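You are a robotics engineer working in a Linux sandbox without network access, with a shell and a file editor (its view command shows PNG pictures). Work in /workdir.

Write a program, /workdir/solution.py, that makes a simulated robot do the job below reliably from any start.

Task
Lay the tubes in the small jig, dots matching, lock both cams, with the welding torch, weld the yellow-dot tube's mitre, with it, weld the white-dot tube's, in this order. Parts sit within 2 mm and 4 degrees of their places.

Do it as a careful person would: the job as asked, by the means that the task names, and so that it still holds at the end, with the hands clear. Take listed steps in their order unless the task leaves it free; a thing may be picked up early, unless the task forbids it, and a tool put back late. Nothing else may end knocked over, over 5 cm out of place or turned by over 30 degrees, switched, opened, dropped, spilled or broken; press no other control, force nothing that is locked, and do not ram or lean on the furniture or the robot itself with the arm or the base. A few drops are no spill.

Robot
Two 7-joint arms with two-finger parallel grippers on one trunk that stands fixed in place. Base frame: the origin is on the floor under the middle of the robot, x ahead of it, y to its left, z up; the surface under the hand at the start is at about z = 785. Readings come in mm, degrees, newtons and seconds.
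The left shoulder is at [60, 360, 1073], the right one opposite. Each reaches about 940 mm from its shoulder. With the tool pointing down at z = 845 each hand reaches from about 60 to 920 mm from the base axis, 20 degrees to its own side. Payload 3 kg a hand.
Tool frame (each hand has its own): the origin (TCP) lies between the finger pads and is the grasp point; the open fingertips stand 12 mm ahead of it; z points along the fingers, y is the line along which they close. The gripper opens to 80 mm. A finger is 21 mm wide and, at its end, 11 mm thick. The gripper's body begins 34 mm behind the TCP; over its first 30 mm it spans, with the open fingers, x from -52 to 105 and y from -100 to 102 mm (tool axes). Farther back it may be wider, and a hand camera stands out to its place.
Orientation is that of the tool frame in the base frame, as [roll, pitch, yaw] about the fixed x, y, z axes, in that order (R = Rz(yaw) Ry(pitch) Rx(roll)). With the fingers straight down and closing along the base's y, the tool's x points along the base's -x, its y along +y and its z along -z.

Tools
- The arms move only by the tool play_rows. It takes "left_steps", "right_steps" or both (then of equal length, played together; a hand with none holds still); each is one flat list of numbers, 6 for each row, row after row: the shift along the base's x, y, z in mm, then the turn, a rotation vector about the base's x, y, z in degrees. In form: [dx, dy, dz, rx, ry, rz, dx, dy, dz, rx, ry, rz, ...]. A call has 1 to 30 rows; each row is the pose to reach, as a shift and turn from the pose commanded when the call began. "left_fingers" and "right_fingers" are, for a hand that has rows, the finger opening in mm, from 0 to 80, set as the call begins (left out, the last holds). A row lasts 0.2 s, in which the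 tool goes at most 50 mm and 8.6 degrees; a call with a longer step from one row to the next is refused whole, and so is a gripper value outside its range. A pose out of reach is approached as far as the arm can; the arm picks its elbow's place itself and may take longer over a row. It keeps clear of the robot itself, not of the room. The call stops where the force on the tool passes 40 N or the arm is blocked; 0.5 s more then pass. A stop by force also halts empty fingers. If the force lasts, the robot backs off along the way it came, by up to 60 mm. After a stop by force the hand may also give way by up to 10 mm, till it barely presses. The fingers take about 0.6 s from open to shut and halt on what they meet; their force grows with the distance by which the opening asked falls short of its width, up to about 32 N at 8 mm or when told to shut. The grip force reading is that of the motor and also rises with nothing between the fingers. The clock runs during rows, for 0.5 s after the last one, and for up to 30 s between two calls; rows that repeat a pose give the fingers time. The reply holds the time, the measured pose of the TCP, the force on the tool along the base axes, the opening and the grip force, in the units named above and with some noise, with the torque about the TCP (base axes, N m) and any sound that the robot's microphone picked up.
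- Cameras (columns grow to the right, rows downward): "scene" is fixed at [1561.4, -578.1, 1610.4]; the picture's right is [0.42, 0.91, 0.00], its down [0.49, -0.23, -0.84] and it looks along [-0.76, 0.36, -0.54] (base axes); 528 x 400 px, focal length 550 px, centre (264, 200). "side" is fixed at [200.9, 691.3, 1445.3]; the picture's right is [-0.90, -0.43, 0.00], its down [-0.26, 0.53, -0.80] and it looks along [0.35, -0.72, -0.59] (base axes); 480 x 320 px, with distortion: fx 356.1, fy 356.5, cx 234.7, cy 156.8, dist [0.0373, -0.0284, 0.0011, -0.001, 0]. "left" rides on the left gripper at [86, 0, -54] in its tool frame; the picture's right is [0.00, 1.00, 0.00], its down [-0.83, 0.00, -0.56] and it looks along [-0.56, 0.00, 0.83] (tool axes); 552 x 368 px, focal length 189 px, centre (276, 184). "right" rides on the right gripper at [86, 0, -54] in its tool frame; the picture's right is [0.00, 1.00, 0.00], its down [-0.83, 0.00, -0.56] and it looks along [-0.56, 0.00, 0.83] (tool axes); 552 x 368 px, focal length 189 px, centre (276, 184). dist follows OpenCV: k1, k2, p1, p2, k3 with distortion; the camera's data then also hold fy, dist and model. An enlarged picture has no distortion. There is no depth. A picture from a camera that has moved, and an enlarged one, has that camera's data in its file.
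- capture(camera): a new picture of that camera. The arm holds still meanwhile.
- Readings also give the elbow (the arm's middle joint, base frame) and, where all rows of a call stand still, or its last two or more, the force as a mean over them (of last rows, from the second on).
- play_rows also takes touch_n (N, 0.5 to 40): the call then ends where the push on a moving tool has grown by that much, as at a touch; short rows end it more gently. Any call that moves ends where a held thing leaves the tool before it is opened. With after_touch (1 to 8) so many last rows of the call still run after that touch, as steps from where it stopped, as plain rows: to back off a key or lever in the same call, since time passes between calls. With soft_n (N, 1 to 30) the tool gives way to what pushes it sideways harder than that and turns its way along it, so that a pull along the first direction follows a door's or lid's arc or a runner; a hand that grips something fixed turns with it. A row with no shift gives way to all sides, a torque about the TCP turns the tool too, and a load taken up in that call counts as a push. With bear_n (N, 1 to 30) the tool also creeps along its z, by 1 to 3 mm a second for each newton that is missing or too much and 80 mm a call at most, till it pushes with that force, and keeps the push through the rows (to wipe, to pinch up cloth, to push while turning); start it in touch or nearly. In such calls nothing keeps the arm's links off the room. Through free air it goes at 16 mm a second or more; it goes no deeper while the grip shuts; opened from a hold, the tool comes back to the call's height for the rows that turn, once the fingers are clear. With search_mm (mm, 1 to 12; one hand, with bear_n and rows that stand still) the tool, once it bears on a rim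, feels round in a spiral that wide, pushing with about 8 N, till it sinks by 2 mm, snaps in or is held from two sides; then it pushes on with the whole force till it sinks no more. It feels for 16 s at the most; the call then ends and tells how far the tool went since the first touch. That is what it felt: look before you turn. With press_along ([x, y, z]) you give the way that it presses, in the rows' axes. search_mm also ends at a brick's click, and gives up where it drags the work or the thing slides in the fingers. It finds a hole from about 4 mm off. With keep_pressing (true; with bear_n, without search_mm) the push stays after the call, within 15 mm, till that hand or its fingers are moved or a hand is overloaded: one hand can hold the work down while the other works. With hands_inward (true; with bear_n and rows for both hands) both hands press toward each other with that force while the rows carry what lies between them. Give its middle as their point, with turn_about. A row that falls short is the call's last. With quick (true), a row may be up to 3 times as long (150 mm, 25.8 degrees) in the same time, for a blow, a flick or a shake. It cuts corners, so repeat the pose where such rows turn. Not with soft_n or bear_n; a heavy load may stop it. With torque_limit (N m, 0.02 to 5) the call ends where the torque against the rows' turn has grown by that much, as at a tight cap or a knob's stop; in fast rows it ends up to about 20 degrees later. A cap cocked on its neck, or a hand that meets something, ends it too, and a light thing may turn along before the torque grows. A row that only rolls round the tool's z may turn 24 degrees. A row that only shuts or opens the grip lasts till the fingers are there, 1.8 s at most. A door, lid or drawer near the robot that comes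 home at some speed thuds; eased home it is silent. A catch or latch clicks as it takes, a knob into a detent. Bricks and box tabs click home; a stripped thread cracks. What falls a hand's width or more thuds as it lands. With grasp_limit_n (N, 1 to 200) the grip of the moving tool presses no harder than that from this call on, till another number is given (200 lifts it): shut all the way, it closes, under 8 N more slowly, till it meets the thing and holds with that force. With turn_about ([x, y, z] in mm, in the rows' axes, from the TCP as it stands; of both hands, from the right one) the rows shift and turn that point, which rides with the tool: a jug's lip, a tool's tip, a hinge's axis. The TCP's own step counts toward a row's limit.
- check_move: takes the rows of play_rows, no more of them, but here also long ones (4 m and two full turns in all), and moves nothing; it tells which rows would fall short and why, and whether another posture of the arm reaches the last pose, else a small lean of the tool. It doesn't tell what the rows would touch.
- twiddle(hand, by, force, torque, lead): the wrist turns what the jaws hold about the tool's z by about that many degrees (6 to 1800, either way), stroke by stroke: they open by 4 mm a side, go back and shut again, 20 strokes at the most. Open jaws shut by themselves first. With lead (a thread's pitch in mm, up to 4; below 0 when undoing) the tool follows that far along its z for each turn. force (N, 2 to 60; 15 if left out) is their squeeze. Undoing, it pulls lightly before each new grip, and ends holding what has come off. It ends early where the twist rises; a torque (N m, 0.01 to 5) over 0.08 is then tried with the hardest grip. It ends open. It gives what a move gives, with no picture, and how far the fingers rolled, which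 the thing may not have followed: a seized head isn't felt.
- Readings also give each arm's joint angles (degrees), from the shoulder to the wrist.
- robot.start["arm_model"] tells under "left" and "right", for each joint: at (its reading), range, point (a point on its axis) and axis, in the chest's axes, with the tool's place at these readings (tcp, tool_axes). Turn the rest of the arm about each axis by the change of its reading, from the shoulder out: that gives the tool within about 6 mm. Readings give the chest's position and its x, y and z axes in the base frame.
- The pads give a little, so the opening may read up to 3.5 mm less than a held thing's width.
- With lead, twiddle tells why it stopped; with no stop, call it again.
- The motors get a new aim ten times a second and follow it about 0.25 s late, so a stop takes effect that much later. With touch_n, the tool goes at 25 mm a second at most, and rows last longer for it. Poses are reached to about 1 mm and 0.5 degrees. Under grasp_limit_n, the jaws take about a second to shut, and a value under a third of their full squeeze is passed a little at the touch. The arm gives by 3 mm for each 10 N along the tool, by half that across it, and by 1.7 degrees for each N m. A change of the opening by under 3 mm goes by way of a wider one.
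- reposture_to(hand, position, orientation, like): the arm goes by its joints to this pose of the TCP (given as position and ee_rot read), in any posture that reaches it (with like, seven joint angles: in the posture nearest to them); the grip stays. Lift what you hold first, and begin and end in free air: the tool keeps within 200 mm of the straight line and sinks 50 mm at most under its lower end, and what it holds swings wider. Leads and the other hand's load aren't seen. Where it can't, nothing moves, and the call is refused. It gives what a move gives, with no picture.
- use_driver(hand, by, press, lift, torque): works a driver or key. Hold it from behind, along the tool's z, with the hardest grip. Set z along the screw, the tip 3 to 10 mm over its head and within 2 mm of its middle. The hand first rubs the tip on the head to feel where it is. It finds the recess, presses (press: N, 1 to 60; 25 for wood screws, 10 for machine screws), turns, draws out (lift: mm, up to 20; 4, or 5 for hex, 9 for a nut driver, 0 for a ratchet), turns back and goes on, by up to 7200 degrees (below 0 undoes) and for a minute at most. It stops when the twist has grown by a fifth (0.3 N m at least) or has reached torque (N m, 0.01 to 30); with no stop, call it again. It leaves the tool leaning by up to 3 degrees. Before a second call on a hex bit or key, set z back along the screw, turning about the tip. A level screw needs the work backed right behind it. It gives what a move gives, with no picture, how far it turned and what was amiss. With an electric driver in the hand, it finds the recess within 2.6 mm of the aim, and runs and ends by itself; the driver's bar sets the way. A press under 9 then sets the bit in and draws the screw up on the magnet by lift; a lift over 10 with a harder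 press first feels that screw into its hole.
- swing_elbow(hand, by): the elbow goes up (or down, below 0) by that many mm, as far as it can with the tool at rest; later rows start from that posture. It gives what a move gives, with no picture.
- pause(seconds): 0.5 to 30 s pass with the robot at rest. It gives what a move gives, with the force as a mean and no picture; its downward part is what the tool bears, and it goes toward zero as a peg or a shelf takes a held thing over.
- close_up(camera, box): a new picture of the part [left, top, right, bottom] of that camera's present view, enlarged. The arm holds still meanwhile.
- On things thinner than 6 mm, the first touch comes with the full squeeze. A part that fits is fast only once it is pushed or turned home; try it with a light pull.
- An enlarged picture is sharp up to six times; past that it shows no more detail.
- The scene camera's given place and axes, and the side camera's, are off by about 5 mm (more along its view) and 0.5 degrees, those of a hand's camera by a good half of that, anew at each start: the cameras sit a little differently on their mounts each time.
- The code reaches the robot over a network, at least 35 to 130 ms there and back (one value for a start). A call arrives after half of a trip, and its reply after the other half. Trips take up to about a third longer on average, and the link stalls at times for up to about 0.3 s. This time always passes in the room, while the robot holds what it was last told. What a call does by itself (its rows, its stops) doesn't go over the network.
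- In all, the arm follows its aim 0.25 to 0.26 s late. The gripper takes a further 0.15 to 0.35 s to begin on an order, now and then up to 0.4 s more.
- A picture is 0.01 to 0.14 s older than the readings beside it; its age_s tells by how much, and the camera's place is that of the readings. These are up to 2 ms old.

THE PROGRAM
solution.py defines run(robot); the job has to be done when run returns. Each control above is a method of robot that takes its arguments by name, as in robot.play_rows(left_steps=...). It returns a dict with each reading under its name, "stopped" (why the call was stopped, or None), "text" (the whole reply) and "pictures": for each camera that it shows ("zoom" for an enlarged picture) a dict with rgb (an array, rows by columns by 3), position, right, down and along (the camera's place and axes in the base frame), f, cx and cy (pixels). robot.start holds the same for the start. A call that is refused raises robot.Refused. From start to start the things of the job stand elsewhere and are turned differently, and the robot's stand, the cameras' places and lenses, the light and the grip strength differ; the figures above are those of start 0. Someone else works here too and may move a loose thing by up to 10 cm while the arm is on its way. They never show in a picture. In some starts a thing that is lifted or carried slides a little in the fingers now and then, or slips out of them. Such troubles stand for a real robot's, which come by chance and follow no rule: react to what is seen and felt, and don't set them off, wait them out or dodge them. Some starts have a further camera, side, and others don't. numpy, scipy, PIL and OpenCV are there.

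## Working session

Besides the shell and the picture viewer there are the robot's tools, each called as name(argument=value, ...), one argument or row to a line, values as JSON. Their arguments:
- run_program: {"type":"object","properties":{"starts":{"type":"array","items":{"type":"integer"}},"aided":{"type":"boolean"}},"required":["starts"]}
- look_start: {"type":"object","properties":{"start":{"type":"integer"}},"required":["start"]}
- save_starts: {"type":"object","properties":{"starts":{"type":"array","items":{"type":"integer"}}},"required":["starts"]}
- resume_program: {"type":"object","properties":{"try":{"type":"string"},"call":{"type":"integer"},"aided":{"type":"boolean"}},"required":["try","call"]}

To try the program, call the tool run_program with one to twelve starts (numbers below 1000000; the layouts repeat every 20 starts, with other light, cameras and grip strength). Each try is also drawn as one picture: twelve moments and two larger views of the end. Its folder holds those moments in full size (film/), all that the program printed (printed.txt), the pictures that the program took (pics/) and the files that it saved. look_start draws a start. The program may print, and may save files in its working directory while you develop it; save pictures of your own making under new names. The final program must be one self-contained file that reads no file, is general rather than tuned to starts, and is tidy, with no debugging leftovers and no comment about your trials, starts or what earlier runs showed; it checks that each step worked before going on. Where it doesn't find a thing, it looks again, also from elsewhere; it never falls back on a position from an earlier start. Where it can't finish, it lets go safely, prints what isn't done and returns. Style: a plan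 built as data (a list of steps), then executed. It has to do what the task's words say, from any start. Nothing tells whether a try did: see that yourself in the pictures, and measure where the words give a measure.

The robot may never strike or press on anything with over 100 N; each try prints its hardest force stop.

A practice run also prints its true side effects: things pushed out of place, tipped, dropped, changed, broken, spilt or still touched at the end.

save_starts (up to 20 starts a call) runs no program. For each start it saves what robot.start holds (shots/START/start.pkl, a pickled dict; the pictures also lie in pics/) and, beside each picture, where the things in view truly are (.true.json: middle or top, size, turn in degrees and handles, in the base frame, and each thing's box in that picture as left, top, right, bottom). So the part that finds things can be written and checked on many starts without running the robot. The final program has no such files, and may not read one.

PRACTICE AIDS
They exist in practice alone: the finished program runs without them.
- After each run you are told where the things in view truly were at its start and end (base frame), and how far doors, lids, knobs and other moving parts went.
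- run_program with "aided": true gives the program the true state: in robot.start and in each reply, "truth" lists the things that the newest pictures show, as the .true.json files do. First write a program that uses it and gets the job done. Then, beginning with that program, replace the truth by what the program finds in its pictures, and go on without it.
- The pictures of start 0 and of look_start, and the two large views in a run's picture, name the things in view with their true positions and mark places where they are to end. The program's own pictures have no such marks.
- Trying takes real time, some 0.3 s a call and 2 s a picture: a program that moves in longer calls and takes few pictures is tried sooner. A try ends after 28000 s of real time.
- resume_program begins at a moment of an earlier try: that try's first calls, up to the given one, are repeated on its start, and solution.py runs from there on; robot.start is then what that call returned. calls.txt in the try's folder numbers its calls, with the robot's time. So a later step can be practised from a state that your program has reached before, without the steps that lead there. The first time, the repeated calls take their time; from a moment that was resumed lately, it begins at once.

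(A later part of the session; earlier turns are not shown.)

```bash
cd /workdir && ls && ls runs && cat lib1.py && cat solution.py | tail -120
```

```text
kin.py
lib0.py
lib1.py
mont.py
o1.py
pics
runs
s2.py
s3.py
s4.py
shots
solution.py
stage1.py
start0
survey.py
tab.py
v
002_start0
003_start0
004_start1
004_start4
006_start0
007_start0
008_start0
009_start0
010_start0
011_start2
011_start20
011_start5
012_start20
012_start5
013_start5
import numpy as np, pickle
from scipy.spatial.transform import Rotation as Rot
from PIL import Image
np.set_printoptions(precision=2,suppress=True,linewidth=200)
DOWN=np.array([[-1.,0,0],[0,1,0],[0,0,-1]])
def Rz(a): return Rot.from_euler('z',a,degrees=True).as_matrix()
def Ry(a): return Rot.from_euler('y',a,degrees=True).as_matrix()
def Rx(a): return Rot.from_euler('x',a,degrees=True).as_matrix()
def Rv(v): return Rot.from_rotvec(v,degrees=True).as_matrix()
def rv(R): return Rot.from_matrix(R).as_rotvec(degrees=True)
def wrap(a): return (a+180)%360-180
class B:
    def __init__(s,robot):
        s.r=robot; s.last=robot.start
        if 'left_position' not in s.last: s.last=robot.pause(seconds=0.5)
    def p(s,h): return np.array(s.last[h+'_position'],float)
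    def R(s,h): return Rot.from_euler('xyz',s.last[h+'_ee_rot'],degrees=True).as_matrix()
    def q(s,h): return np.array(s.last[h+'_joint angles'])
    def F(s,h): return np.array(s.last[h+'_wrist_force'])
    def M(s,h): return np.array(s.last[h+'_ft_torque'])
    def play(s,**a):
        s.last=s.r.play_rows(**a)
        ex=[l for l in s.last['text'].split('\n') if not any(l.startswith(k) for k in('clock','left_','right_','chest','left joints','right joints','stops so'))]
        if ex: print('   !',s.last['clock'],ex)
        return s.last
    def path(s,h,poses,fing=None,**kw):
        for i in range(0,len(poses),30):
            p0,R0=s.p(h),s.R(h)
            a={h+'_steps':[float(x) for p,R in poses[i:i+30] for x in np.r_[p-p0,rv(R@R0.T)]]}
            if fing is not None: a[h+'_fingers']=fing
            s.play(**a,**kw)
            if s.last['stopped']: break
        return s.last
    def go(s,h,p=None,R=None,fing=None,v=40,w=7,hold=0,turn=None,**kw):
        p0,R0=s.p(h),s.R(h)
        p=p0 if p is None else np.array(p,float); R=R0 if R is None else R
        d=p-p0; r=rv(R@R0.T) if turn is None else np.array([0,0,turn])
        n=max(1,int(np.ceil(max(np.linalg.norm(d)/v,np.linalg.norm(r)/w))))
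        ts=[min(1,(i+1)/n) for i in range(n+hold)]
        return s.path(h,[(p0+d*t,Rv(r*t)@R0) for t in ts],fing,**kw)
    def settle(s,h,p,R,n=2):
        for i in range(n):
            e=np.array(p)-s.p(h); er=rv(R@s.R(h).T)
            print('   err',e,er)
            if np.linalg.norm(e)<.25 and np.linalg.norm(er)<.15: break
            s.go(h,p,R,hold=1)
    def snap(s,cam,name,box=None):
        r=s.r.capture(camera=cam) if box is None else s.r.close_up(camera=cam,box=box)
        P=r['pictures'][cam if box is None else 'zoom']
        pickle.dump({'pic':P,'truth':r.get('truth'),'text':r['text'],'last':{k:v for k,v in s.last.items() if k!='pictures'}},open(name+'.pkl','wb'))
        Image.fromarray(P['rgb']).save(name+'.png')
        return truth(r)
def truth(r):
    return {t['name']:t for t in r.get('truth') or []}
def look(b,h,tgt,dist,yaw,tilt):
    R=Rz(yaw)@Ry(34-tilt)@DOWN
    along=R@np.array([-0.56,0,0.83]); along/=np.linalg.norm(along)
    cam=np.array(tgt)-along*dist
    b.go(h,cam-R@[86,0,-54],R,hold=1)
def yaw_of(R): return np.degrees(np.arctan2(-R[1,0],-R[0,0]))
def torch_R(psi,theta,phi=0):
    e=np.radians(40+theta)
    a=np.array([np.cos(e),0,np.sin(e)]); t=np.array([np.sin(e),0,-np.cos(e)])
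    return Rz(psi)@Rx(phi)@np.c_[a,t,np.cross(t,a)]
TIP=np.array([-251.8,75.9,0]); NOZ=np.array([-231.3,50,0])
def torch_truth(T):
    G=np.array(T['welding torch']['handles'][0]); N=np.array(T['gas nozzle']['centre']); m=np.array(T['torch trigger']['axis'])
    d=(N-G)/np.linalg.norm(N-G); m=m-d*(m@d); m/=np.linalg.norm(m)
    d0=NOZ/np.linalg.norm(NOZ); m0=np.array([0,0,1.])
    sg=-1
    R=np.c_[d,m,np.cross(d,m)]@np.c_[d0,m0,sg*np.cross(d0,m0)].T
    return N-R@NOZ,R
def hand_frames(T,sL=0):
    a,t,m=T.T
    def fr(z):
        return np.c_[-a,np.cross(z,-a),z]
    return fr(-m),fr(m)
def heard(r): return [l for l in r['text'].split('\n') if 'heard' in l]
def Rv(v): return Rot.from_rotvec(v,degrees=True).as_matrix()
def rv(R): return Rot.from_matrix(R).as_rotvec(degrees=True)
def wrap(a): return (a+180)%360-180
class B:
    def __init__(s,robot):
        s.r=robot; s.last=robot.start
        if 'left_position' not in s.last: s.last=robot.pause(seconds=0.5)
    def p(s,h): return np.array(s.last[h+'_position'],float)
    def R(s,h): return Rot.from_euler('xyz',s.last[h+'_ee_rot'],degrees=True).as_matrix()
    def q(s,h): return np.array(s.last[h+'_joint angles'])
    def F(s,h): return np.array(s.last[h+'_wrist_force'])
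    def M(s,h): return np.array(s.last[h+'_ft_torque'])
    def play(s,**a):
        s.last=s.r.play_rows(**a)
        ex=[l for l in s.last['text'].split('\n') if not any(l.startswith(k) for k in('clock','left_','right_','chest','left joints','right joints','stops so'))]
        if ex: print('   !',s.last['clock'],ex)
        return s.last
    def path(s,h,poses,fing=None,**kw):
        for i in range(0,len(poses),30):
            p0,R0=s.p(h),s.R(h)
            a={h+'_steps':[float(x) for p,R in poses[i:i+30] for x in np.r_[p-p0,rv(R@R0.T)]]}
            if fing is not None: a[h+'_fingers']=fing
            s.play(**a,**kw)
            if s.last['stopped']: break
        return s.last
    def go(s,h,p=None,R=None,fing=None,v=40,w=7,hold=0,turn=None,**kw):
        p0,R0=s.p(h),s.R(h)
        p=p0 if p is None else np.array(p,float); R=R0 if R is None else R
        d=p-p0; r=rv(R@R0.T) if turn is None else np.array([0,0,turn])
        n=max(1,int(np.ceil(max(np.linalg.norm(d)/v,np.linalg.norm(r)/w))))
        ts=[min(1,(i+1)/n) for i in range(n+hold)]
        return s.path(h,[(p0+d*t,Rv(r*t)@R0) for t in ts],fing,**kw)
    def settle(s,h,p,R,n=2):
        for i in range(n):
            e=np.array(p)-s.p(h); er=rv(R@s.R(h).T)
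            print('   err',e,er)
            if np.linalg.norm(e)<.25 and np.linalg.norm(er)<.15: break
            s.go(h,p,R,hold=1)
    def snap(s,cam,name,box=None):
        r=s.r.capture(camera=cam) if box is None else s.r.close_up(camera=cam,box=box)
        P=r['pictures'][cam if box is None else 'zoom']
        pickle.dump({'pic':P,'truth':r.get('truth'),'text':r['text'],'last':{k:v for k,v in s.last.items() if k!='pictures'}},open(name+'.pkl','wb'))
        Image.fromarray(P['rgb']).save(name+'.png')
        return truth(r)
def truth(r):
    return {t['name']:t for t in r.get('truth') or []}
def look(b,h,tgt,dist,yaw,tilt):
    R=Rz(yaw)@Ry(34-tilt)@DOWN
    along=R@np.array([-0.56,0,0.83]); along/=np.linalg.norm(along)
    cam=np.array(tgt)-along*dist
    b.go(h,cam-R@[86,0,-54],R,hold=1)
def yaw_of(R): return np.degrees(np.arctan2(-R[1,0],-R[0,0]))
def torch_R(psi,theta,phi=0):
    e=np.radians(40+theta)
    a=np.array([np.cos(e),0,np.sin(e)]); t=np.array([np.sin(e),0,-np.cos(e)])
    return Rz(psi)@Rx(phi)@np.c_[a,t,np.cross(t,a)]
TIP=np.array([-251.8,75.9,0]); NOZ=np.array([-231.3,50,0])
def torch_truth(T):
    G=np.array(T['welding torch']['handles'][0]); N=np.array(T['gas nozzle']['centre']); m=np.array(T['torch trigger']['axis'])
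    d=(N-G)/np.linalg.norm(N-G); m=m-d*(m@d); m/=np.linalg.norm(m)
    d0=NOZ/np.linalg.norm(NOZ); m0=np.array([0,0,1.])
    sg=-1
    R=np.c_[d,m,np.cross(d,m)]@np.c_[d0,m0,sg*np.cross(d0,m0)].T
    return N-R@NOZ,R
def hand_frames(T,sL=0):
    a,t,m=T.T
    def fr(z):
        return np.c_[-a,np.cross(z,-a),z]
    return fr(-m),fr(m)
def heard(r): return [l for l in r['text'].split('\n') if 'heard' in l]
def tt(b,tag):
    T=b.snap('right','tmp')
    G,R=torch_truth(T)
    Rh=b.R('right'); loc=Rh.T@R
    print(tag,'tip',G+R@TIP,'tip in hand',Rh.T@(G+R@TIP-b.p('right')),'t in hand',loc[:,1],'trig',T['torch trigger']['now'],'F',b.F('right'),'M tool',Rh.T@b.M('right'),'FL',b.F('left'),b.last['left_finger_gap'],b.last['left_grip_force'])
    return G,R
def run(robot):
    b=B(robot); h='right'
    T=b.snap('right','tmp')
    c=(np.array(T['white cam lever']['pivot'])+T['yellow cam lever']['pivot'])/2
    O=np.array([round(c[0]/5)*5,c[1]-147.5,795])
    G,RT=torch_truth(T); print(G,RT)
    a=RT[:,0]; yaw=np.degrees(np.arctan2(a[1],a[0])); R0=Rz(yaw)@DOWN
    g=G+8*a; g[2]=802
    b.go(h,g+[0,0,100],R0,fing=60); b.go(h,g,R0,v=15,hold=1)
    b.go(h,fing=0,hold=4); tt(b,'gripped')
    b.go(h,g+[0,0,150],v=25); G,RT=tt(b,'lifted')
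    def aim(tip,Rw,G,RT,**kw):
        D=Rw@RT.T
        return b.go(h,tip+D@(b.p(h)-G-RT@TIP),D@b.R(h),**kw)
    Rw=torch_R(10,12)
    b.go(h,g+[0,0,300],Rw@RT.T@R0,v=20,w=5); G,RT=tt(b,'turned'); print(b.q(h))
    for name,sx in [('yellow',-1),('white',1)]:
        A=O+[79*sx,-11.5,25+3]; E=O+[56*sx,11.5,25+3]
        aim(A+[0,0,30],Rw,G,RT,v=20,w=4); G,RT=tt(b,'over')
        robot.pause(seconds=10); G,RT=tt(b,'over later')
        aim(A,RT,G,RT,v=8,hold=1); G,RT=tt(b,'at'); print('want',A,b.q(h))
        RR,RL=hand_frames(RT)
        pl=G+RT@[-27,4.5,0]
        if name=='yellow':
            b.go('left',pl-RL[:,2]*150,RL,fing=62); print('left',b.q('left'))
        b.go('left',pl-RL[:,2]*50,RL,fing=62); b.go('left',pl,RL,v=10,hold=1); print('left',b.q('left'),b.p('left')-pl)
        G,RT=tt(b,'ready'); b.snap('left','pinch_'+name)
        P=robot.capture(camera='scene')['pictures']['scene']; d=A-P['position']; u,v=P['cx']+P['f']*d@P['right']/(d@P['along']),P['cy']+P['f']*d@P['down']/(d@P['along'])
        box=[int(u-45),int(v-30),int(u+45),int(v+30)]
        b.snap('scene','s0_'+name,box)
        rows=[float(x) for i in range(30) for x in np.r_[(E-A)*(i+1)/30,0,0,0]]
        b.play(left_steps=rows,right_steps=rows,left_fingers=39)
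        r0=dict(b.last)
        b.play(left_steps=[0]*6,left_fingers=62)
        print('during',r0['left_finger_gap'],r0['left_grip_force'],r0['left_wrist_force'],r0['right_wrist_force'],r0['right_ft_torque'],r0['right_position'],b.p(h))
        G,RT=tt(b,'after'); print('want',E)
        b.snap('scene','s1_'+name,box)
        b.go('left',b.p('left')-RL[:,2]*100,v=20)
        b.go(h,b.p(h)+[0,0,30],v=10); G,RT=tt(b,'up')
        b.snap('scene','s2_'+name,box)
    b.go('left',[500,300,1050],DOWN,fing=80)
    b.go(h,g+[0,0,300],v=20); b.go(h,g+[0,0,150],R0,v=20,w=5); b.go(h,g+[0,0,30],R0,v=20); tt(b,'back'); b.go(h,g,R0,v=5,touch_n=8)
    b.go(h,fing=60,hold=2); b.go(h,g+[0,0,150]); tt(b,'left it')
    look(b,h,O+[0,0,25],170,0,15); b.snap(h,'bead',[126,84,426,284]); b.snap(h,'bead2',[231,84,321,144]); b.snap(h,'bead3',[231,220,321,280])
```

```bash
cd /workdir && ls runs/013_start5 && head -80 runs/013_start5/printed.txt | cut -c1-400
```

```text
bead.pkl
bead.png
bead2.pkl
bead2.png
bead3.pkl
bead3.png
calls.txt
film
film.png
pics
pinch_white.pkl
pinch_white.png
pinch_yellow.pkl
pinch_yellow.png
printed.txt
s0_white.pkl
s0_white.png
s0_yellow.pkl
s0_yellow.png
s1_white.pkl
s1_white.png
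s1_yellow.pkl
s1_yellow.png
s2_white.pkl
s2_white.png
s2_yellow.pkl
s2_yellow.png
solution.py
tmp.pkl
tmp.png
[ 622.5  -247.61  803.99] [[ 0.78  0.62  0.04]
 [ 0.62 -0.78 -0.06]
 [ 0.   -0.07  1.  ]]
gripped tip [ 473.12 -463.98  798.13] tip in hand [259.83 -75.     1.36] t in hand [ 0.   -1.    0.07] trig -0.0 F [-0.1  1.   0. ] M tool [0.06 0.01 0.02] FL [ 0.5 -0.1  0.6] 79.9 0.1
lifted tip [ 475.69 -464.82  925.32] tip in hand [257.53 -79.56  26.01] t in hand [-0.02 -1.    0.07] trig -0.0 F [ 0.1  0.  -6.8] M tool [-0.1   0.08  0.  ] FL [ 0.2  0.1 -0.4] 79.9 0.1
turned tip [ 531.54 -273.7   850.84] tip in hand [258.65 -78.23  16.61] t in hand [-0.01 -1.    0.07] trig -0.0 F [ 0.2  0.1 -6.9] M tool [-0.01  0.07  0.32] FL [-0.3 -0.2 -0.1] 79.9 0.0
[-18.   20.2   9.5 106.5  70.7  98.8 -89.5]
over tip [535.79 -97.73 852.93] tip in hand [258.55 -78.36  15.13] t in hand [-0.01 -1.    0.07] trig -0.0 F [ 0.5 -0.7 -7.1] M tool [ 0.06 -0.13  0.42] FL [-0.8 -0.5 -0.3] 79.9 0.0
over later tip [535.8  -96.52 852.94] tip in hand [258.36 -78.43  16.33] t in hand [-0.02 -1.    0.07] trig -0.0 F [ 0.5 -0.7 -7.1] M tool [ 0.06 -0.13  0.42] FL [-0.8 -0.5 -0.3] 79.9 0.0
at tip [535.67 -99.63 822.9 ] tip in hand [259.25 -77.84  16.67] t in hand [-0.01 -1.    0.07] trig -0.0 F [ 1.4 -1.1 -7.4] M tool [ 0.03 -0.13  0.37] FL [-0.3  0.1  0.4] 79.9 0.1
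want [536. -99. 823.] [ -7.6  23.   17.2 108.4  81.3  82.9 -91.5]
left [  65.5   21.1  -55.3  129.6  117.6   89.3 -100.9]
left [ 68.3  31.4 -45.4 113.3 130.6  77.9 -95.1] [ 1.34  0.33 -0.22]
ready tip [535.83 -99.81 822.93] tip in hand [259.11 -78.02  16.28] t in hand [-0.01 -1.    0.06] trig -0.0 F [ 0.8 -1.1 -7.3] M tool [ 0.01 -0.07  0.41] FL [ 0.  -0.7 -0.3] 62.0 0.0
   ! 162.3 ['heard: click']
during 43.3 18.7 [-3.4, -0.1, 2.6] [3.9, -0.1, -9.6] [-0.03, 0.23, -0.15] [657.0, -58.3, 1073.9] [ 656.2  -58.2 1074.4]
after tip [557.71 -75.7  822.91] tip in hand [258.78 -77.28  17.78] t in hand [-0.01 -1.    0.06] trig -0.0 F [ 0.3  0.3 -6.5] M tool [ 0.02 -0.13  0.42] FL [-0.2 -0.2 -0.7] 62.7 0.0
want [559. -76. 823.]
up tip [558.71 -74.59 852.91] tip in hand [258.87 -77.81  18.69] t in hand [-0.01 -1.    0.06] trig -0.0 F [-0.3 -0.9 -7. ] M tool [ 0.01 -0.15  0.42] FL [0.  0.8 0. ] 62.7 0.0
over tip [693.75 -98.52 852.93] tip in hand [259.09 -78.22  18.38] t in hand [-0.01 -1.    0.06] trig -0.0 F [-0.1  0.2 -6.3] M tool [ 0.08 -0.1   0.36] FL [-0.5  0.5  0.4] 62.7 0.0
over later tip [693.79 -98.7  852.93] tip in hand [259.1  -78.23  18.2 ] t in hand [-0.01 -1.    0.05] trig -0.0 F [-0.1  0.2 -6.3] M tool [ 0.08 -0.1   0.36] FL [-0.5  0.5  0.4] 62.7 0.0
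at tip [693.67 -98.7  822.9 ] tip in hand [258.41 -77.65  19.79] t in hand [-0.01 -1.    0.06] trig -0.0 F [ 1.6 -0.6 -7.2] M tool [ 0.03 -0.09  0.33] FL [0.1 0.  0.1] 62.7 0.2
want [694. -99. 823.] [ -3.   54.1  15.9  59.4  72.3  86.2 -73.2]
left [ 49.3  55.1 -41.9  76.5 134.   78.8 -80. ] [ 0.96  0.95 -0.86]
ready tip [693.67 -98.7  822.9 ] tip in hand [258.61 -77.51  19.12] t in hand [-0.01 -1.    0.06] trig -0.0 F [ 0.3  0.2 -7.1] M tool [ 0.02 -0.1   0.33] FL [-0.7 -0.7 -0.5] 62.7 0.1
   ! 193.2 ['heard: click']
during 43.8 18.7 [-3.6, -0.7, 1.5] [4.3, -0.1, -8.3] [-0.02, 0.24, -0.13] [770.0, -57.1, 1074.4] [ 769.5  -57.1 1074.5]
after tip [670.67 -75.63 822.9 ] tip in hand [258.83 -77.61  19.94] t in hand [-0.01 -1.    0.06] trig -0.0 F [ 0.5  0.  -6.6] M tool [ 0.05 -0.11  0.28] FL [-0.3 -0.1  0.2] 61.6 0.2
want [671. -76. 823.]
up tip [670.67 -74.63 852.9 ] tip in hand [258.49 -78.56  20.46] t in hand [-0.01 -1.    0.06] trig -0.0 F [-0.5 -1.4 -7.1] M tool [ 0.07 -0.12  0.33] FL [0.4 0.1 0.6] 61.6 0.0
back tip [ 475.61 -465.9   813.07] tip in hand [259.52 -77.62  19.12] t in hand [-0.01 -1.    0.06] trig -0.0 F [-0.7 -0.6 -4.8] M tool [-0.   -0.01 -0.06] FL [-0.5  0.2 -0.1] 79.5 0.1
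left it tip [ 478.03 -467.    801.18] tip in hand [256.07 -81.92 150.81] t in hand [-0.03 -1.    0.04] trig -0.0 F [-0.9  0.1 -0.4] M tool [-0.01  0.   -0.04] FL [-0.2  0.2  0.9] 79.5 0.1
```

```bash
cd /workdir && cat mont.py && R=runs/013_start5 && python3 mont.py v/w13.png 3 1 $R/s0_yellow.png $R/s1_yellow.png $R/s2_yellow.png $R/s0_white.png $R/s1_white.png $R/s2_white.png $R/bead.png $R/bead2.png $R/bead3.png
```

```text
import sys
from PIL import Image
out=sys.argv[1]; cols=int(sys.argv[2]); sc=float(sys.argv[3]); fs=sys.argv[4:]
ims=[Image.open(f).convert('RGB') for f in fs]
ims=[im.resize((int(im.width*sc),int(im.height*sc)),Image.LANCZOS) for im in ims]
w=max(i.width for i in ims);h=max(i.height for i in ims)
M=Image.new('RGB',(w*cols,h*((len(ims)+cols-1)//cols)))
for i,im in enumerate(ims): M.paste(im,((i%cols)*w,(i//cols)*h))
M.save(out)
```

View /workdir/v/w13.png

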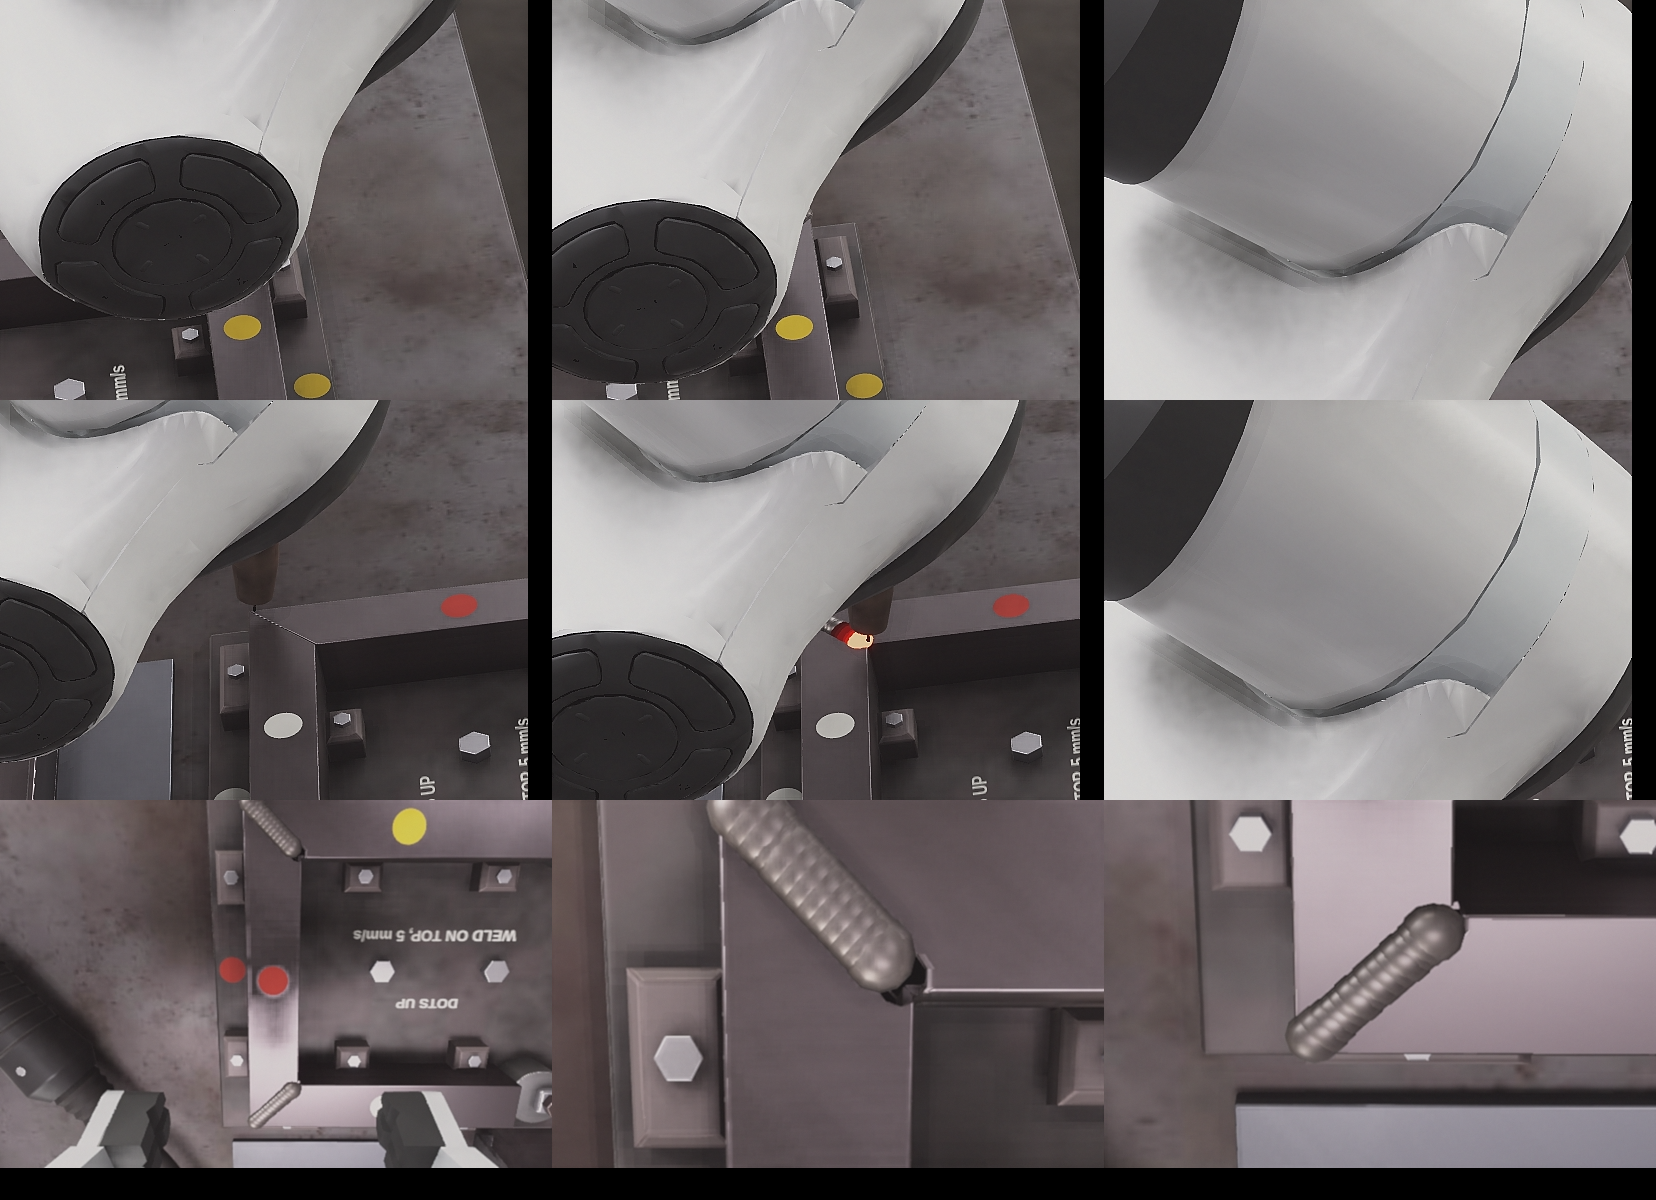

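```bash
cd /workdir && python3 -c "
import pickle
d=pickle.load(open('runs/013_start5/bead.pkl','rb'))
for t in d['truth']: print(t)
print(d['text'])
"; sed -n 60,140p runs/013_start5/calls.txt | cut -c1-200
```

```text
{'name': 'mitred bar', 'centre': [615.0, -88.0, 807.0], 'size': [25.0, 160.0, 25.0], 'yaw': -90.0, 'tilt': 0, 'foot_top_z': [795.0, 820.0]}
{'name': 'yellow-dot tube', 'centre': [548.0, -30.0, 807.0], 'size': [140.0, 25.0, 25.0], 'yaw': -90.0, 'tilt': 0, 'foot_top_z': [795.0, 820.0]}
{'name': 'white-dot tube', 'centre': [683.0, -30.0, 807.0], 'size': [140.0, 25.0, 25.0], 'yaw': -90.0, 'tilt': 0, 'foot_top_z': [795.0, 820.0]}
{'name': 'welding torch', 'centre': [593.0, -313.0, 802.0], 'size': [247.0, 37.0, 299.0], 'yaw': -1.0, 'tilt': 92, 'foot_top_z': [777.0, 828.0], 'handles': [[622.0, -246.0, 803.0]]}
{'name': 'fillet base plate', 'centre': [770.0, -50.0, 787.0], 'size': [130.0, 80.0, 4.0], 'yaw': -90.0, 'tilt': 0, 'foot_top_z': [785.0, 789.0]}
{'name': 'angle bracket', 'centre': [787.0, -50.0, 804.0], 'size': [100.0, 30.0, 30.0], 'yaw': -90.0, 'tilt': 0, 'foot_top_z': [789.0, 819.0]}
{'name': 'white cam lever', 'centre': [683.0, 72.0, 811.0], 'handles': [[683.0, 105.0, 830.0]], 'moves': 'turns', 'axis': [0.0, 0.0, 1.0], 'pivot': [682.0, 60.0, 796.0], 'now': -0.0, 'shut_open': [0.0, 90.0]}
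{'name': 'yellow cam lever', 'centre': [548.0, 72.0, 811.0], 'handles': [[548.0, 105.0, 830.0]], 'moves': 'turns', 'axis': [0.0, 0.0, -1.0], 'pivot': [548.0, 60.0, 796.0], 'now': 0.0, 'shut_open': [0.0, 90.0]}
{'name': 'torch trigger', 'centre': [603.0, -293.0, 802.0], 'handles': [[618.0, -288.0, 802.0]], 'moves': 'turns', 'axis': [0.02, -0.03, 1.0], 'pivot': [584.0, -303.0, 802.0], 'now': -0.0, 'shut_open': [0.0, 8.0]}
{'name': 'channel offcut', 'centre': [810.0, 79.0, 810.0], 'size': [74.0, 170.0, 50.0], 'yaw': -90.0, 'tilt': 0, 'foot_top_z': [785.0, 835.0]}
{'name': 'channel offcut', 'centre': [810.0, 156.0, 810.0], 'size': [74.0, 170.0, 50.0], 'yaw': -92.0, 'tilt': 0, 'foot_top_z': [785.0, 835.0]}
{'name': 'near frame rail', 'centre': [946.0, -8.0, 869.0], 'size': [860.0, 20.0, 15.0], 'yaw': -90.0, 'tilt': 0, 'foot_top_z': [862.0, 877.0]}
{'name': 'butt joint plate', 'centre': [764.0, 390.0, 787.0], 'size': [150.0, 50.0, 4.0], 'yaw': -90.0, 'tilt': 0, 'foot_top_z': [785.0, 789.0]}
{'name': 'near clamp arm', 'centre': [969.0, -281.0, 900.0], 'moves': 'turns', 'axis': [0.0, 1.0, 0.0], 'pivot': [1023.0, -281.0, 902.0], 'now': 1.3, 'shut_open': [0.0, 85.0]}
{'name': 'gas nozzle', 'centre': [477.0, -434.0, 802.0], 'size': [19.0, 19.0, 53.0], 'yaw': -1.0, 'tilt': 92, 'foot_top_z': [791.0, 812.0]}
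{'name': 'torch cable', 'centre': [919.0, -373.0, 852.0], 'corners': [[1182.0, -239.0, 856.0], [936.0, -55.0, 884.0], [688.0, -612.0, 815.0], [775.0, -872.0, 840.0]], 'top_z': 899.0}
1.84 times; it has an f, cx and cy of its own
60 108.8 s capture
61 111.0 s play_rows
62 112.0 s play_rows
63 115.2 s play_rows
64 116.9 s play_rows
65 117.0 s close_up
66 119.5 s play_rows
67 119.6 s capture
68 121.8 s play_rows
69 124.0 s play_rows
70 126.0 s play_rows
71 126.1 s capture
72 128.2 s play_rows
73 128.3 s capture
74 132.8 s play_rows
75 132.9 s capture
76 135.4 s play_rows
77 135.5 s capture
78 146.2 s pause
79 146.3 s capture
80 148.1 s play_rows
81 148.2 s capture
82 151.8 s play_rows
83 153.0 s play_rows
84 155.0 s play_rows
85 155.1 s capture
86 155.3 s capture
87 155.5 s capture
88 155.6 s close_up
89 162.3 s play_rows
90 164.0 s play_rows
91 164.1 s capture
92 164.3 s close_up
93 166.2 s play_rows
94 167.4 s play_rows
95 167.5 s capture
96 167.7 s close_up
97 169.9 s play_rows
98 169.9 s capture
99 180.7 s pause
100 180.8 s capture
101 182.5 s play_rows
102 182.6 s capture
103 184.1 s play_rows
104 185.9 s play_rows
105 186.0 s capture
106 186.2 s capture
107 186.4 s capture
108 186.5 s close_up
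109 193.2 s play_rows
110 194.4 s play_rows
111 194.5 s capture
112 194.8 s close_up
113 196.8 s play_rows
114 198.0 s play_rows
115 198.1 s capture
116 198.3 s close_up
117 201.9 s play_rows
118 204.9 s play_rows
119 209.2 s play_rows
120 211.0 s play_rows
121 211.1 s capture
122 213.3 s play_rows
123 215.7 s play_rows
124 217.1 s play_rows
125 217.2 s capture
126 219.7 s play_rows
127 219.8 s close_up
128 220.1 s close_up
129 220.4 s close_up
```

```bash
cd /workdir && python3 -c "
from PIL import Image
import numpy as np
a=Image.open('runs/013_start5/bead2.png').crop((250,80,430,240)).resize((720,640),Image.LANCZOS)
b=Image.open('runs/013_start5/bead3.png').crop((250,60,430,220)).resize((720,640),Image.LANCZOS)
M=Image.new('RGB',(1440,640)); M.paste(a,(0,0)); M.paste(b,(720,0))
M=Image.fromarray((255*(np.array(M)/255.)**0.7).astype('uint8')); M.save('v/w13b.png')
"
```

```text
(no output)
```

View /workdir/v/w13b.png

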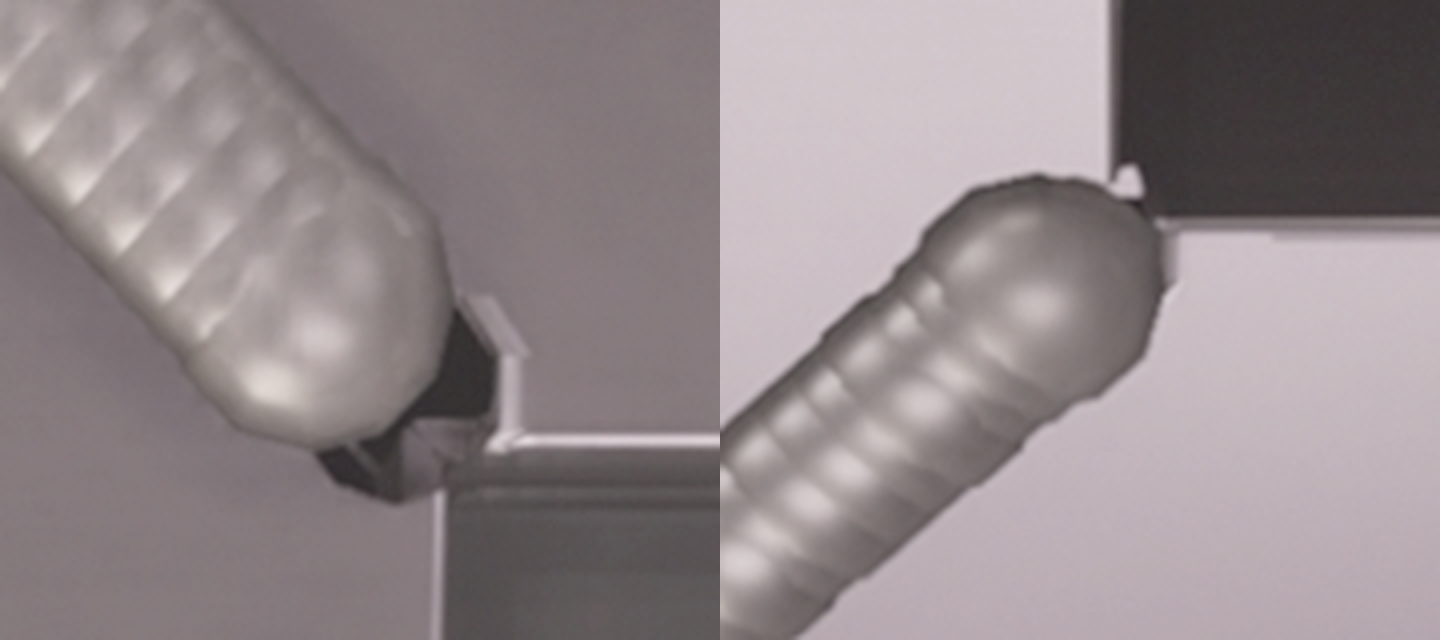

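```bash
cd /workdir && ls runs/012_start5 runs/012_start5/pics runs/013_start5/film && cat stage1.py
```

```text
runs/012_start5:
calls.txt
cam.pkl
cam.png
done_m.pkl
done_m.png
done_w.pkl
done_w.png
done_y.pkl
done_y.png
film
film.png
fin.pkl
fin.png
pics
pre.pkl
pre.png
printed.txt
solution.py

runs/012_start5/pics:
000_left.json
000_left.png
000_right.json
000_right.png
000_scene.json
000_scene.png
000_side.json
000_side.png
005_left.json
005_left.png
018_left.json
018_left.png
021_left.json
021_left.png
033_left.json
033_left.png
037_left.json
037_left.png
050_left.json
050_left.png
057_left.json
057_left.png
060_left.json
060_left.png
062_left.json
062_left.png
074_left.json
074_left.png
076_left.json
076_left.png
079_left.json
079_left.png
085_zoom.json
085_zoom.png

runs/013_start5/film:
00_0s.png
01_16s.png
02_35s.png
03_52s.png
04_69s.png
05_85s.png
06_103s.png
07_122s.png
08_146s.png
09_164s.png
10_197s.png
11_220s.png
import numpy as np, pickle
from scipy.spatial.transform import Rotation as Rot
from PIL import Image
np.set_printoptions(precision=2,suppress=True,linewidth=200)
DOWN=np.array([[-1.,0,0],[0,1,0],[0,0,-1]])
def Rz(a): return Rot.from_euler('z',a,degrees=True).as_matrix()
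def Ry(a): return Rot.from_euler('y',a,degrees=True).as_matrix()
def Rx(a): return Rot.from_euler('x',a,degrees=True).as_matrix()
def Rv(v): return Rot.from_rotvec(v,degrees=True).as_matrix()
def rv(R): return Rot.from_matrix(R).as_rotvec(degrees=True)
def wrap(a): return (a+180)%360-180
class B:
    def __init__(s,robot):
        s.r=robot; s.last=robot.start
        if 'left_position' not in s.last: s.last=robot.pause(seconds=0.5)
    def p(s,h): return np.array(s.last[h+'_position'],float)
    def R(s,h): return Rot.from_euler('xyz',s.last[h+'_ee_rot'],degrees=True).as_matrix()
    def q(s,h): return np.array(s.last[h+'_joint angles'])
    def F(s,h): return np.array(s.last[h+'_wrist_force'])
    def M(s,h): return np.array(s.last[h+'_ft_torque'])
    def play(s,**a):
        s.last=s.r.play_rows(**a)
        ex=[l for l in s.last['text'].split('\n') if not any(l.startswith(k) for k in('clock','left_','right_','chest','left joints','right joints','stops so'))]
        if ex: print('   !',s.last['clock'],ex)
        return s.last
    def path(s,h,poses,fing=None,**kw):
        for i in range(0,len(poses),30):
            p0,R0=s.p(h),s.R(h)
            a={h+'_steps':[float(x) for p,R in poses[i:i+30] for x in np.r_[p-p0,rv(R@R0.T)]]}
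            if fing is not None: a[h+'_fingers']=fing
            s.play(**a,**kw)
            if s.last['stopped']: break
        return s.last
    def go(s,h,p=None,R=None,fing=None,v=40,w=7,hold=0,turn=None,**kw):
        p0,R0=s.p(h),s.R(h)
        p=p0 if p is None else np.array(p,float); R=R0 if R is None else R
        d=p-p0; r=rv(R@R0.T) if turn is None else np.array([0,0,turn])
        n=max(1,int(np.ceil(max(np.linalg.norm(d)/v,np.linalg.norm(r)/w))))
        ts=[min(1,(i+1)/n) for i in range(n+hold)]
        return s.path(h,[(p0+d*t,Rv(r*t)@R0) for t in ts],fing,**kw)
    def settle(s,h,p,R,n=2):
        for i in range(n):
            e=np.array(p)-s.p(h); er=rv(R@s.R(h).T)
            print('   err',e,er)
            if np.linalg.norm(e)<.25 and np.linalg.norm(er)<.15: break
            s.go(h,p,R,hold=1)
    def snap(s,cam,name,box=None):
        r=s.r.capture(camera=cam) if box is None else s.r.close_up(camera=cam,box=box)
        P=r['pictures'][cam if box is None else 'zoom']
        pickle.dump({'pic':P,'truth':r.get('truth'),'text':r['text'],'last':{k:v for k,v in s.last.items() if k!='pictures'}},open(name+'.pkl','wb'))
        Image.fromarray(P['rgb']).save(name+'.png')
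        return truth(r)
def truth(r):
    return {t['name']:t for t in r.get('truth') or []}
def look(b,h,tgt,dist,yaw,tilt):
    R=Rz(yaw)@Ry(34-tilt)@DOWN
    along=R@np.array([-0.56,0,0.83]); along/=np.linalg.norm(along)
    cam=np.array(tgt)-along*dist
    b.go(h,cam-R@[86,0,-54],R,hold=1)
def yaw_of(R): return np.degrees(np.arctan2(-R[1,0],-R[0,0]))
def torch_R(psi,theta,phi=0):
    e=np.radians(40+theta)
    a=np.array([np.cos(e),0,np.sin(e)]); t=np.array([np.sin(e),0,-np.cos(e)])
    return Rz(psi)@Rx(phi)@np.c_[a,t,np.cross(t,a)]
TIP=np.array([-251.8,75.9,0]); NOZ=np.array([-231.3,50,0])
def torch_truth(T):
    G=np.array(T['welding torch']['handles'][0]); N=np.array(T['gas nozzle']['centre']); m=np.array(T['torch trigger']['axis'])
    d=(N-G)/np.linalg.norm(N-G); m=m-d*(m@d); m/=np.linalg.norm(m)
    d0=NOZ/np.linalg.norm(NOZ); m0=np.array([0,0,1.])
    sg=-1
    R=np.c_[d,m,np.cross(d,m)]@np.c_[d0,m0,sg*np.cross(d0,m0)].T
    return N-R@NOZ,R
def run(robot):
    b=B(robot); h='left'
    T=truth(robot.start)
    c=(np.array(T['white cam lever']['pivot'])+T['yellow cam lever']['pivot'])/2
    O=np.array([round(c[0]/5)*5,c[1]-147.5,795])
    b.go('right',[550,-400,1100])
    todo=[('mitred bar',(0,2.5),0),('yellow-dot tube',(-67.5,62.5),-8),('white-dot tube',(67.5,62.5),-8)]
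    while todo:
        name,at,off=todo[0]
        t=T[name]
        for k in range(3):
            yaw=t['yaw']
            g=np.array(t['centre'])+Rz(yaw)@[off,0,0]; g[2]=809
            base=yaw+(90 if 'bar' in name else 0)
            gy=(base+90)%180-90
            py=wrap(gy+(-90-yaw))
            if py>100: py-=360
            R=Rz(gy)@DOWN
            b.go(h,np.r_[g[:2],900],R,fing=38)
            b.go(h,g+[0,0,30],R)
            t2=b.snap(h,'pre')[name]
            if t2['centre']==t['centre']: break
            t=t2
        b.go(h,g,R,v=10,touch_n=8)
        b.go(h,fing=0,hold=3); print('grip',b.last[h+'_finger_gap'],b.last[h+'_grip_force'],b.F(h),b.M(h),b.p(h)-g)
        P=O+[at[0],at[1]-off,24]; R=Rz(py)@DOWN
        n=int(max(np.linalg.norm(P-g)/40,abs(py-gy)/8))+1
        poses=[(g+[0,0,32],Rz(gy)@DOWN),(g+[0,0,62],Rz(gy)@DOWN)]+[(np.r_[(g+(P-g)*t)[:2],871],Rz(gy+(py-gy)*t)@DOWN) for t in np.arange(1,n+1)/n]+[(P+[0,0,38],R),(P+[0,0,29 if 'tube' in name else 18],R)]
        b.path(h,poses)
        if b.last['stopped']:
            b.go(h,np.r_[g[:2],900],Rz(gy)@DOWN,fing=38); T.update(b.snap(h,'pre')); continue
        todo.pop(0)
        if 'tube' in name:
            P=P-[0,4.5,0]
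            b.path(h,[(P+[0,4.5,24],R),(P+[0,4.5,20],R),(P+[0,0,20],R),(P+[0,0,20],R)],touch_n=10); print('  slid',b.p(h)-P,b.F(h))
        b.go(h,P-[0,0,2],R,v=3,touch_n=10)
        if 'bar' in name: b.go(h,P-[0,4,-.5],R,v=2,touch_n=5)
        pass; print('placed',b.p(h)-P,b.F(h),b.M(h),b.q(h))
        b.go(h,fing=36,hold=2)
        b.go(h,np.r_[P[:2],920],R,v=20)
        b.go(h,np.r_[P[:2],920],Rz(0)@DOWN,turn=-py)
        print(b.snap(h,'done_'+name[0]).get(name))
    for name,sg in [('yellow cam lever',1),('white cam lever',-1)]:
        piv=O+[-67.5*sg,147.5,0]
        def pose(a):
            return piv+Rz(a*sg)@[45*sg,0,0]+[0,0,38],Rz(a*sg)@DOWN
        p,R=pose(0)
        b.go(h,p+[0,0,70],R,fing=30); b.go(h,p+[0,0,25],R)
        b.go(h,p,R,v=5,touch_n=8)
        b.go(h,fing=0,hold=3); print('knob',b.last[h+'_finger_gap'],b.F(h),b.M(h),b.p(h)-p)
        for a0 in range(0,90,30):
            b.path(h,[pose(a) for a in np.arange(a0+3,a0+31,3)])
            print(a0+30,b.F(h),b.M(h),b.p(h)-pose(a0+30)[0],b.snap(h,'cam').get(name,{}).get('now'))
        b.go(h,fing=30,hold=2)
        b.go(h,b.p(h)+[0,0,80]); b.go(h,R=DOWN)
    look(b,h,O+[0,70,0],260,0,25); b.snap(h,'fin',[126,84,426,284])
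    b.go(h,[500,300,1050],DOWN,fing=80)
```

```bash
cd /workdir && python3 -c "
from PIL import Image
import numpy as np
a=Image.open('runs/012_start5/fin.png').resize((1656,1104),Image.LANCZOS)
a.save('v/fin.png')
"
```

```text
(no output)
```

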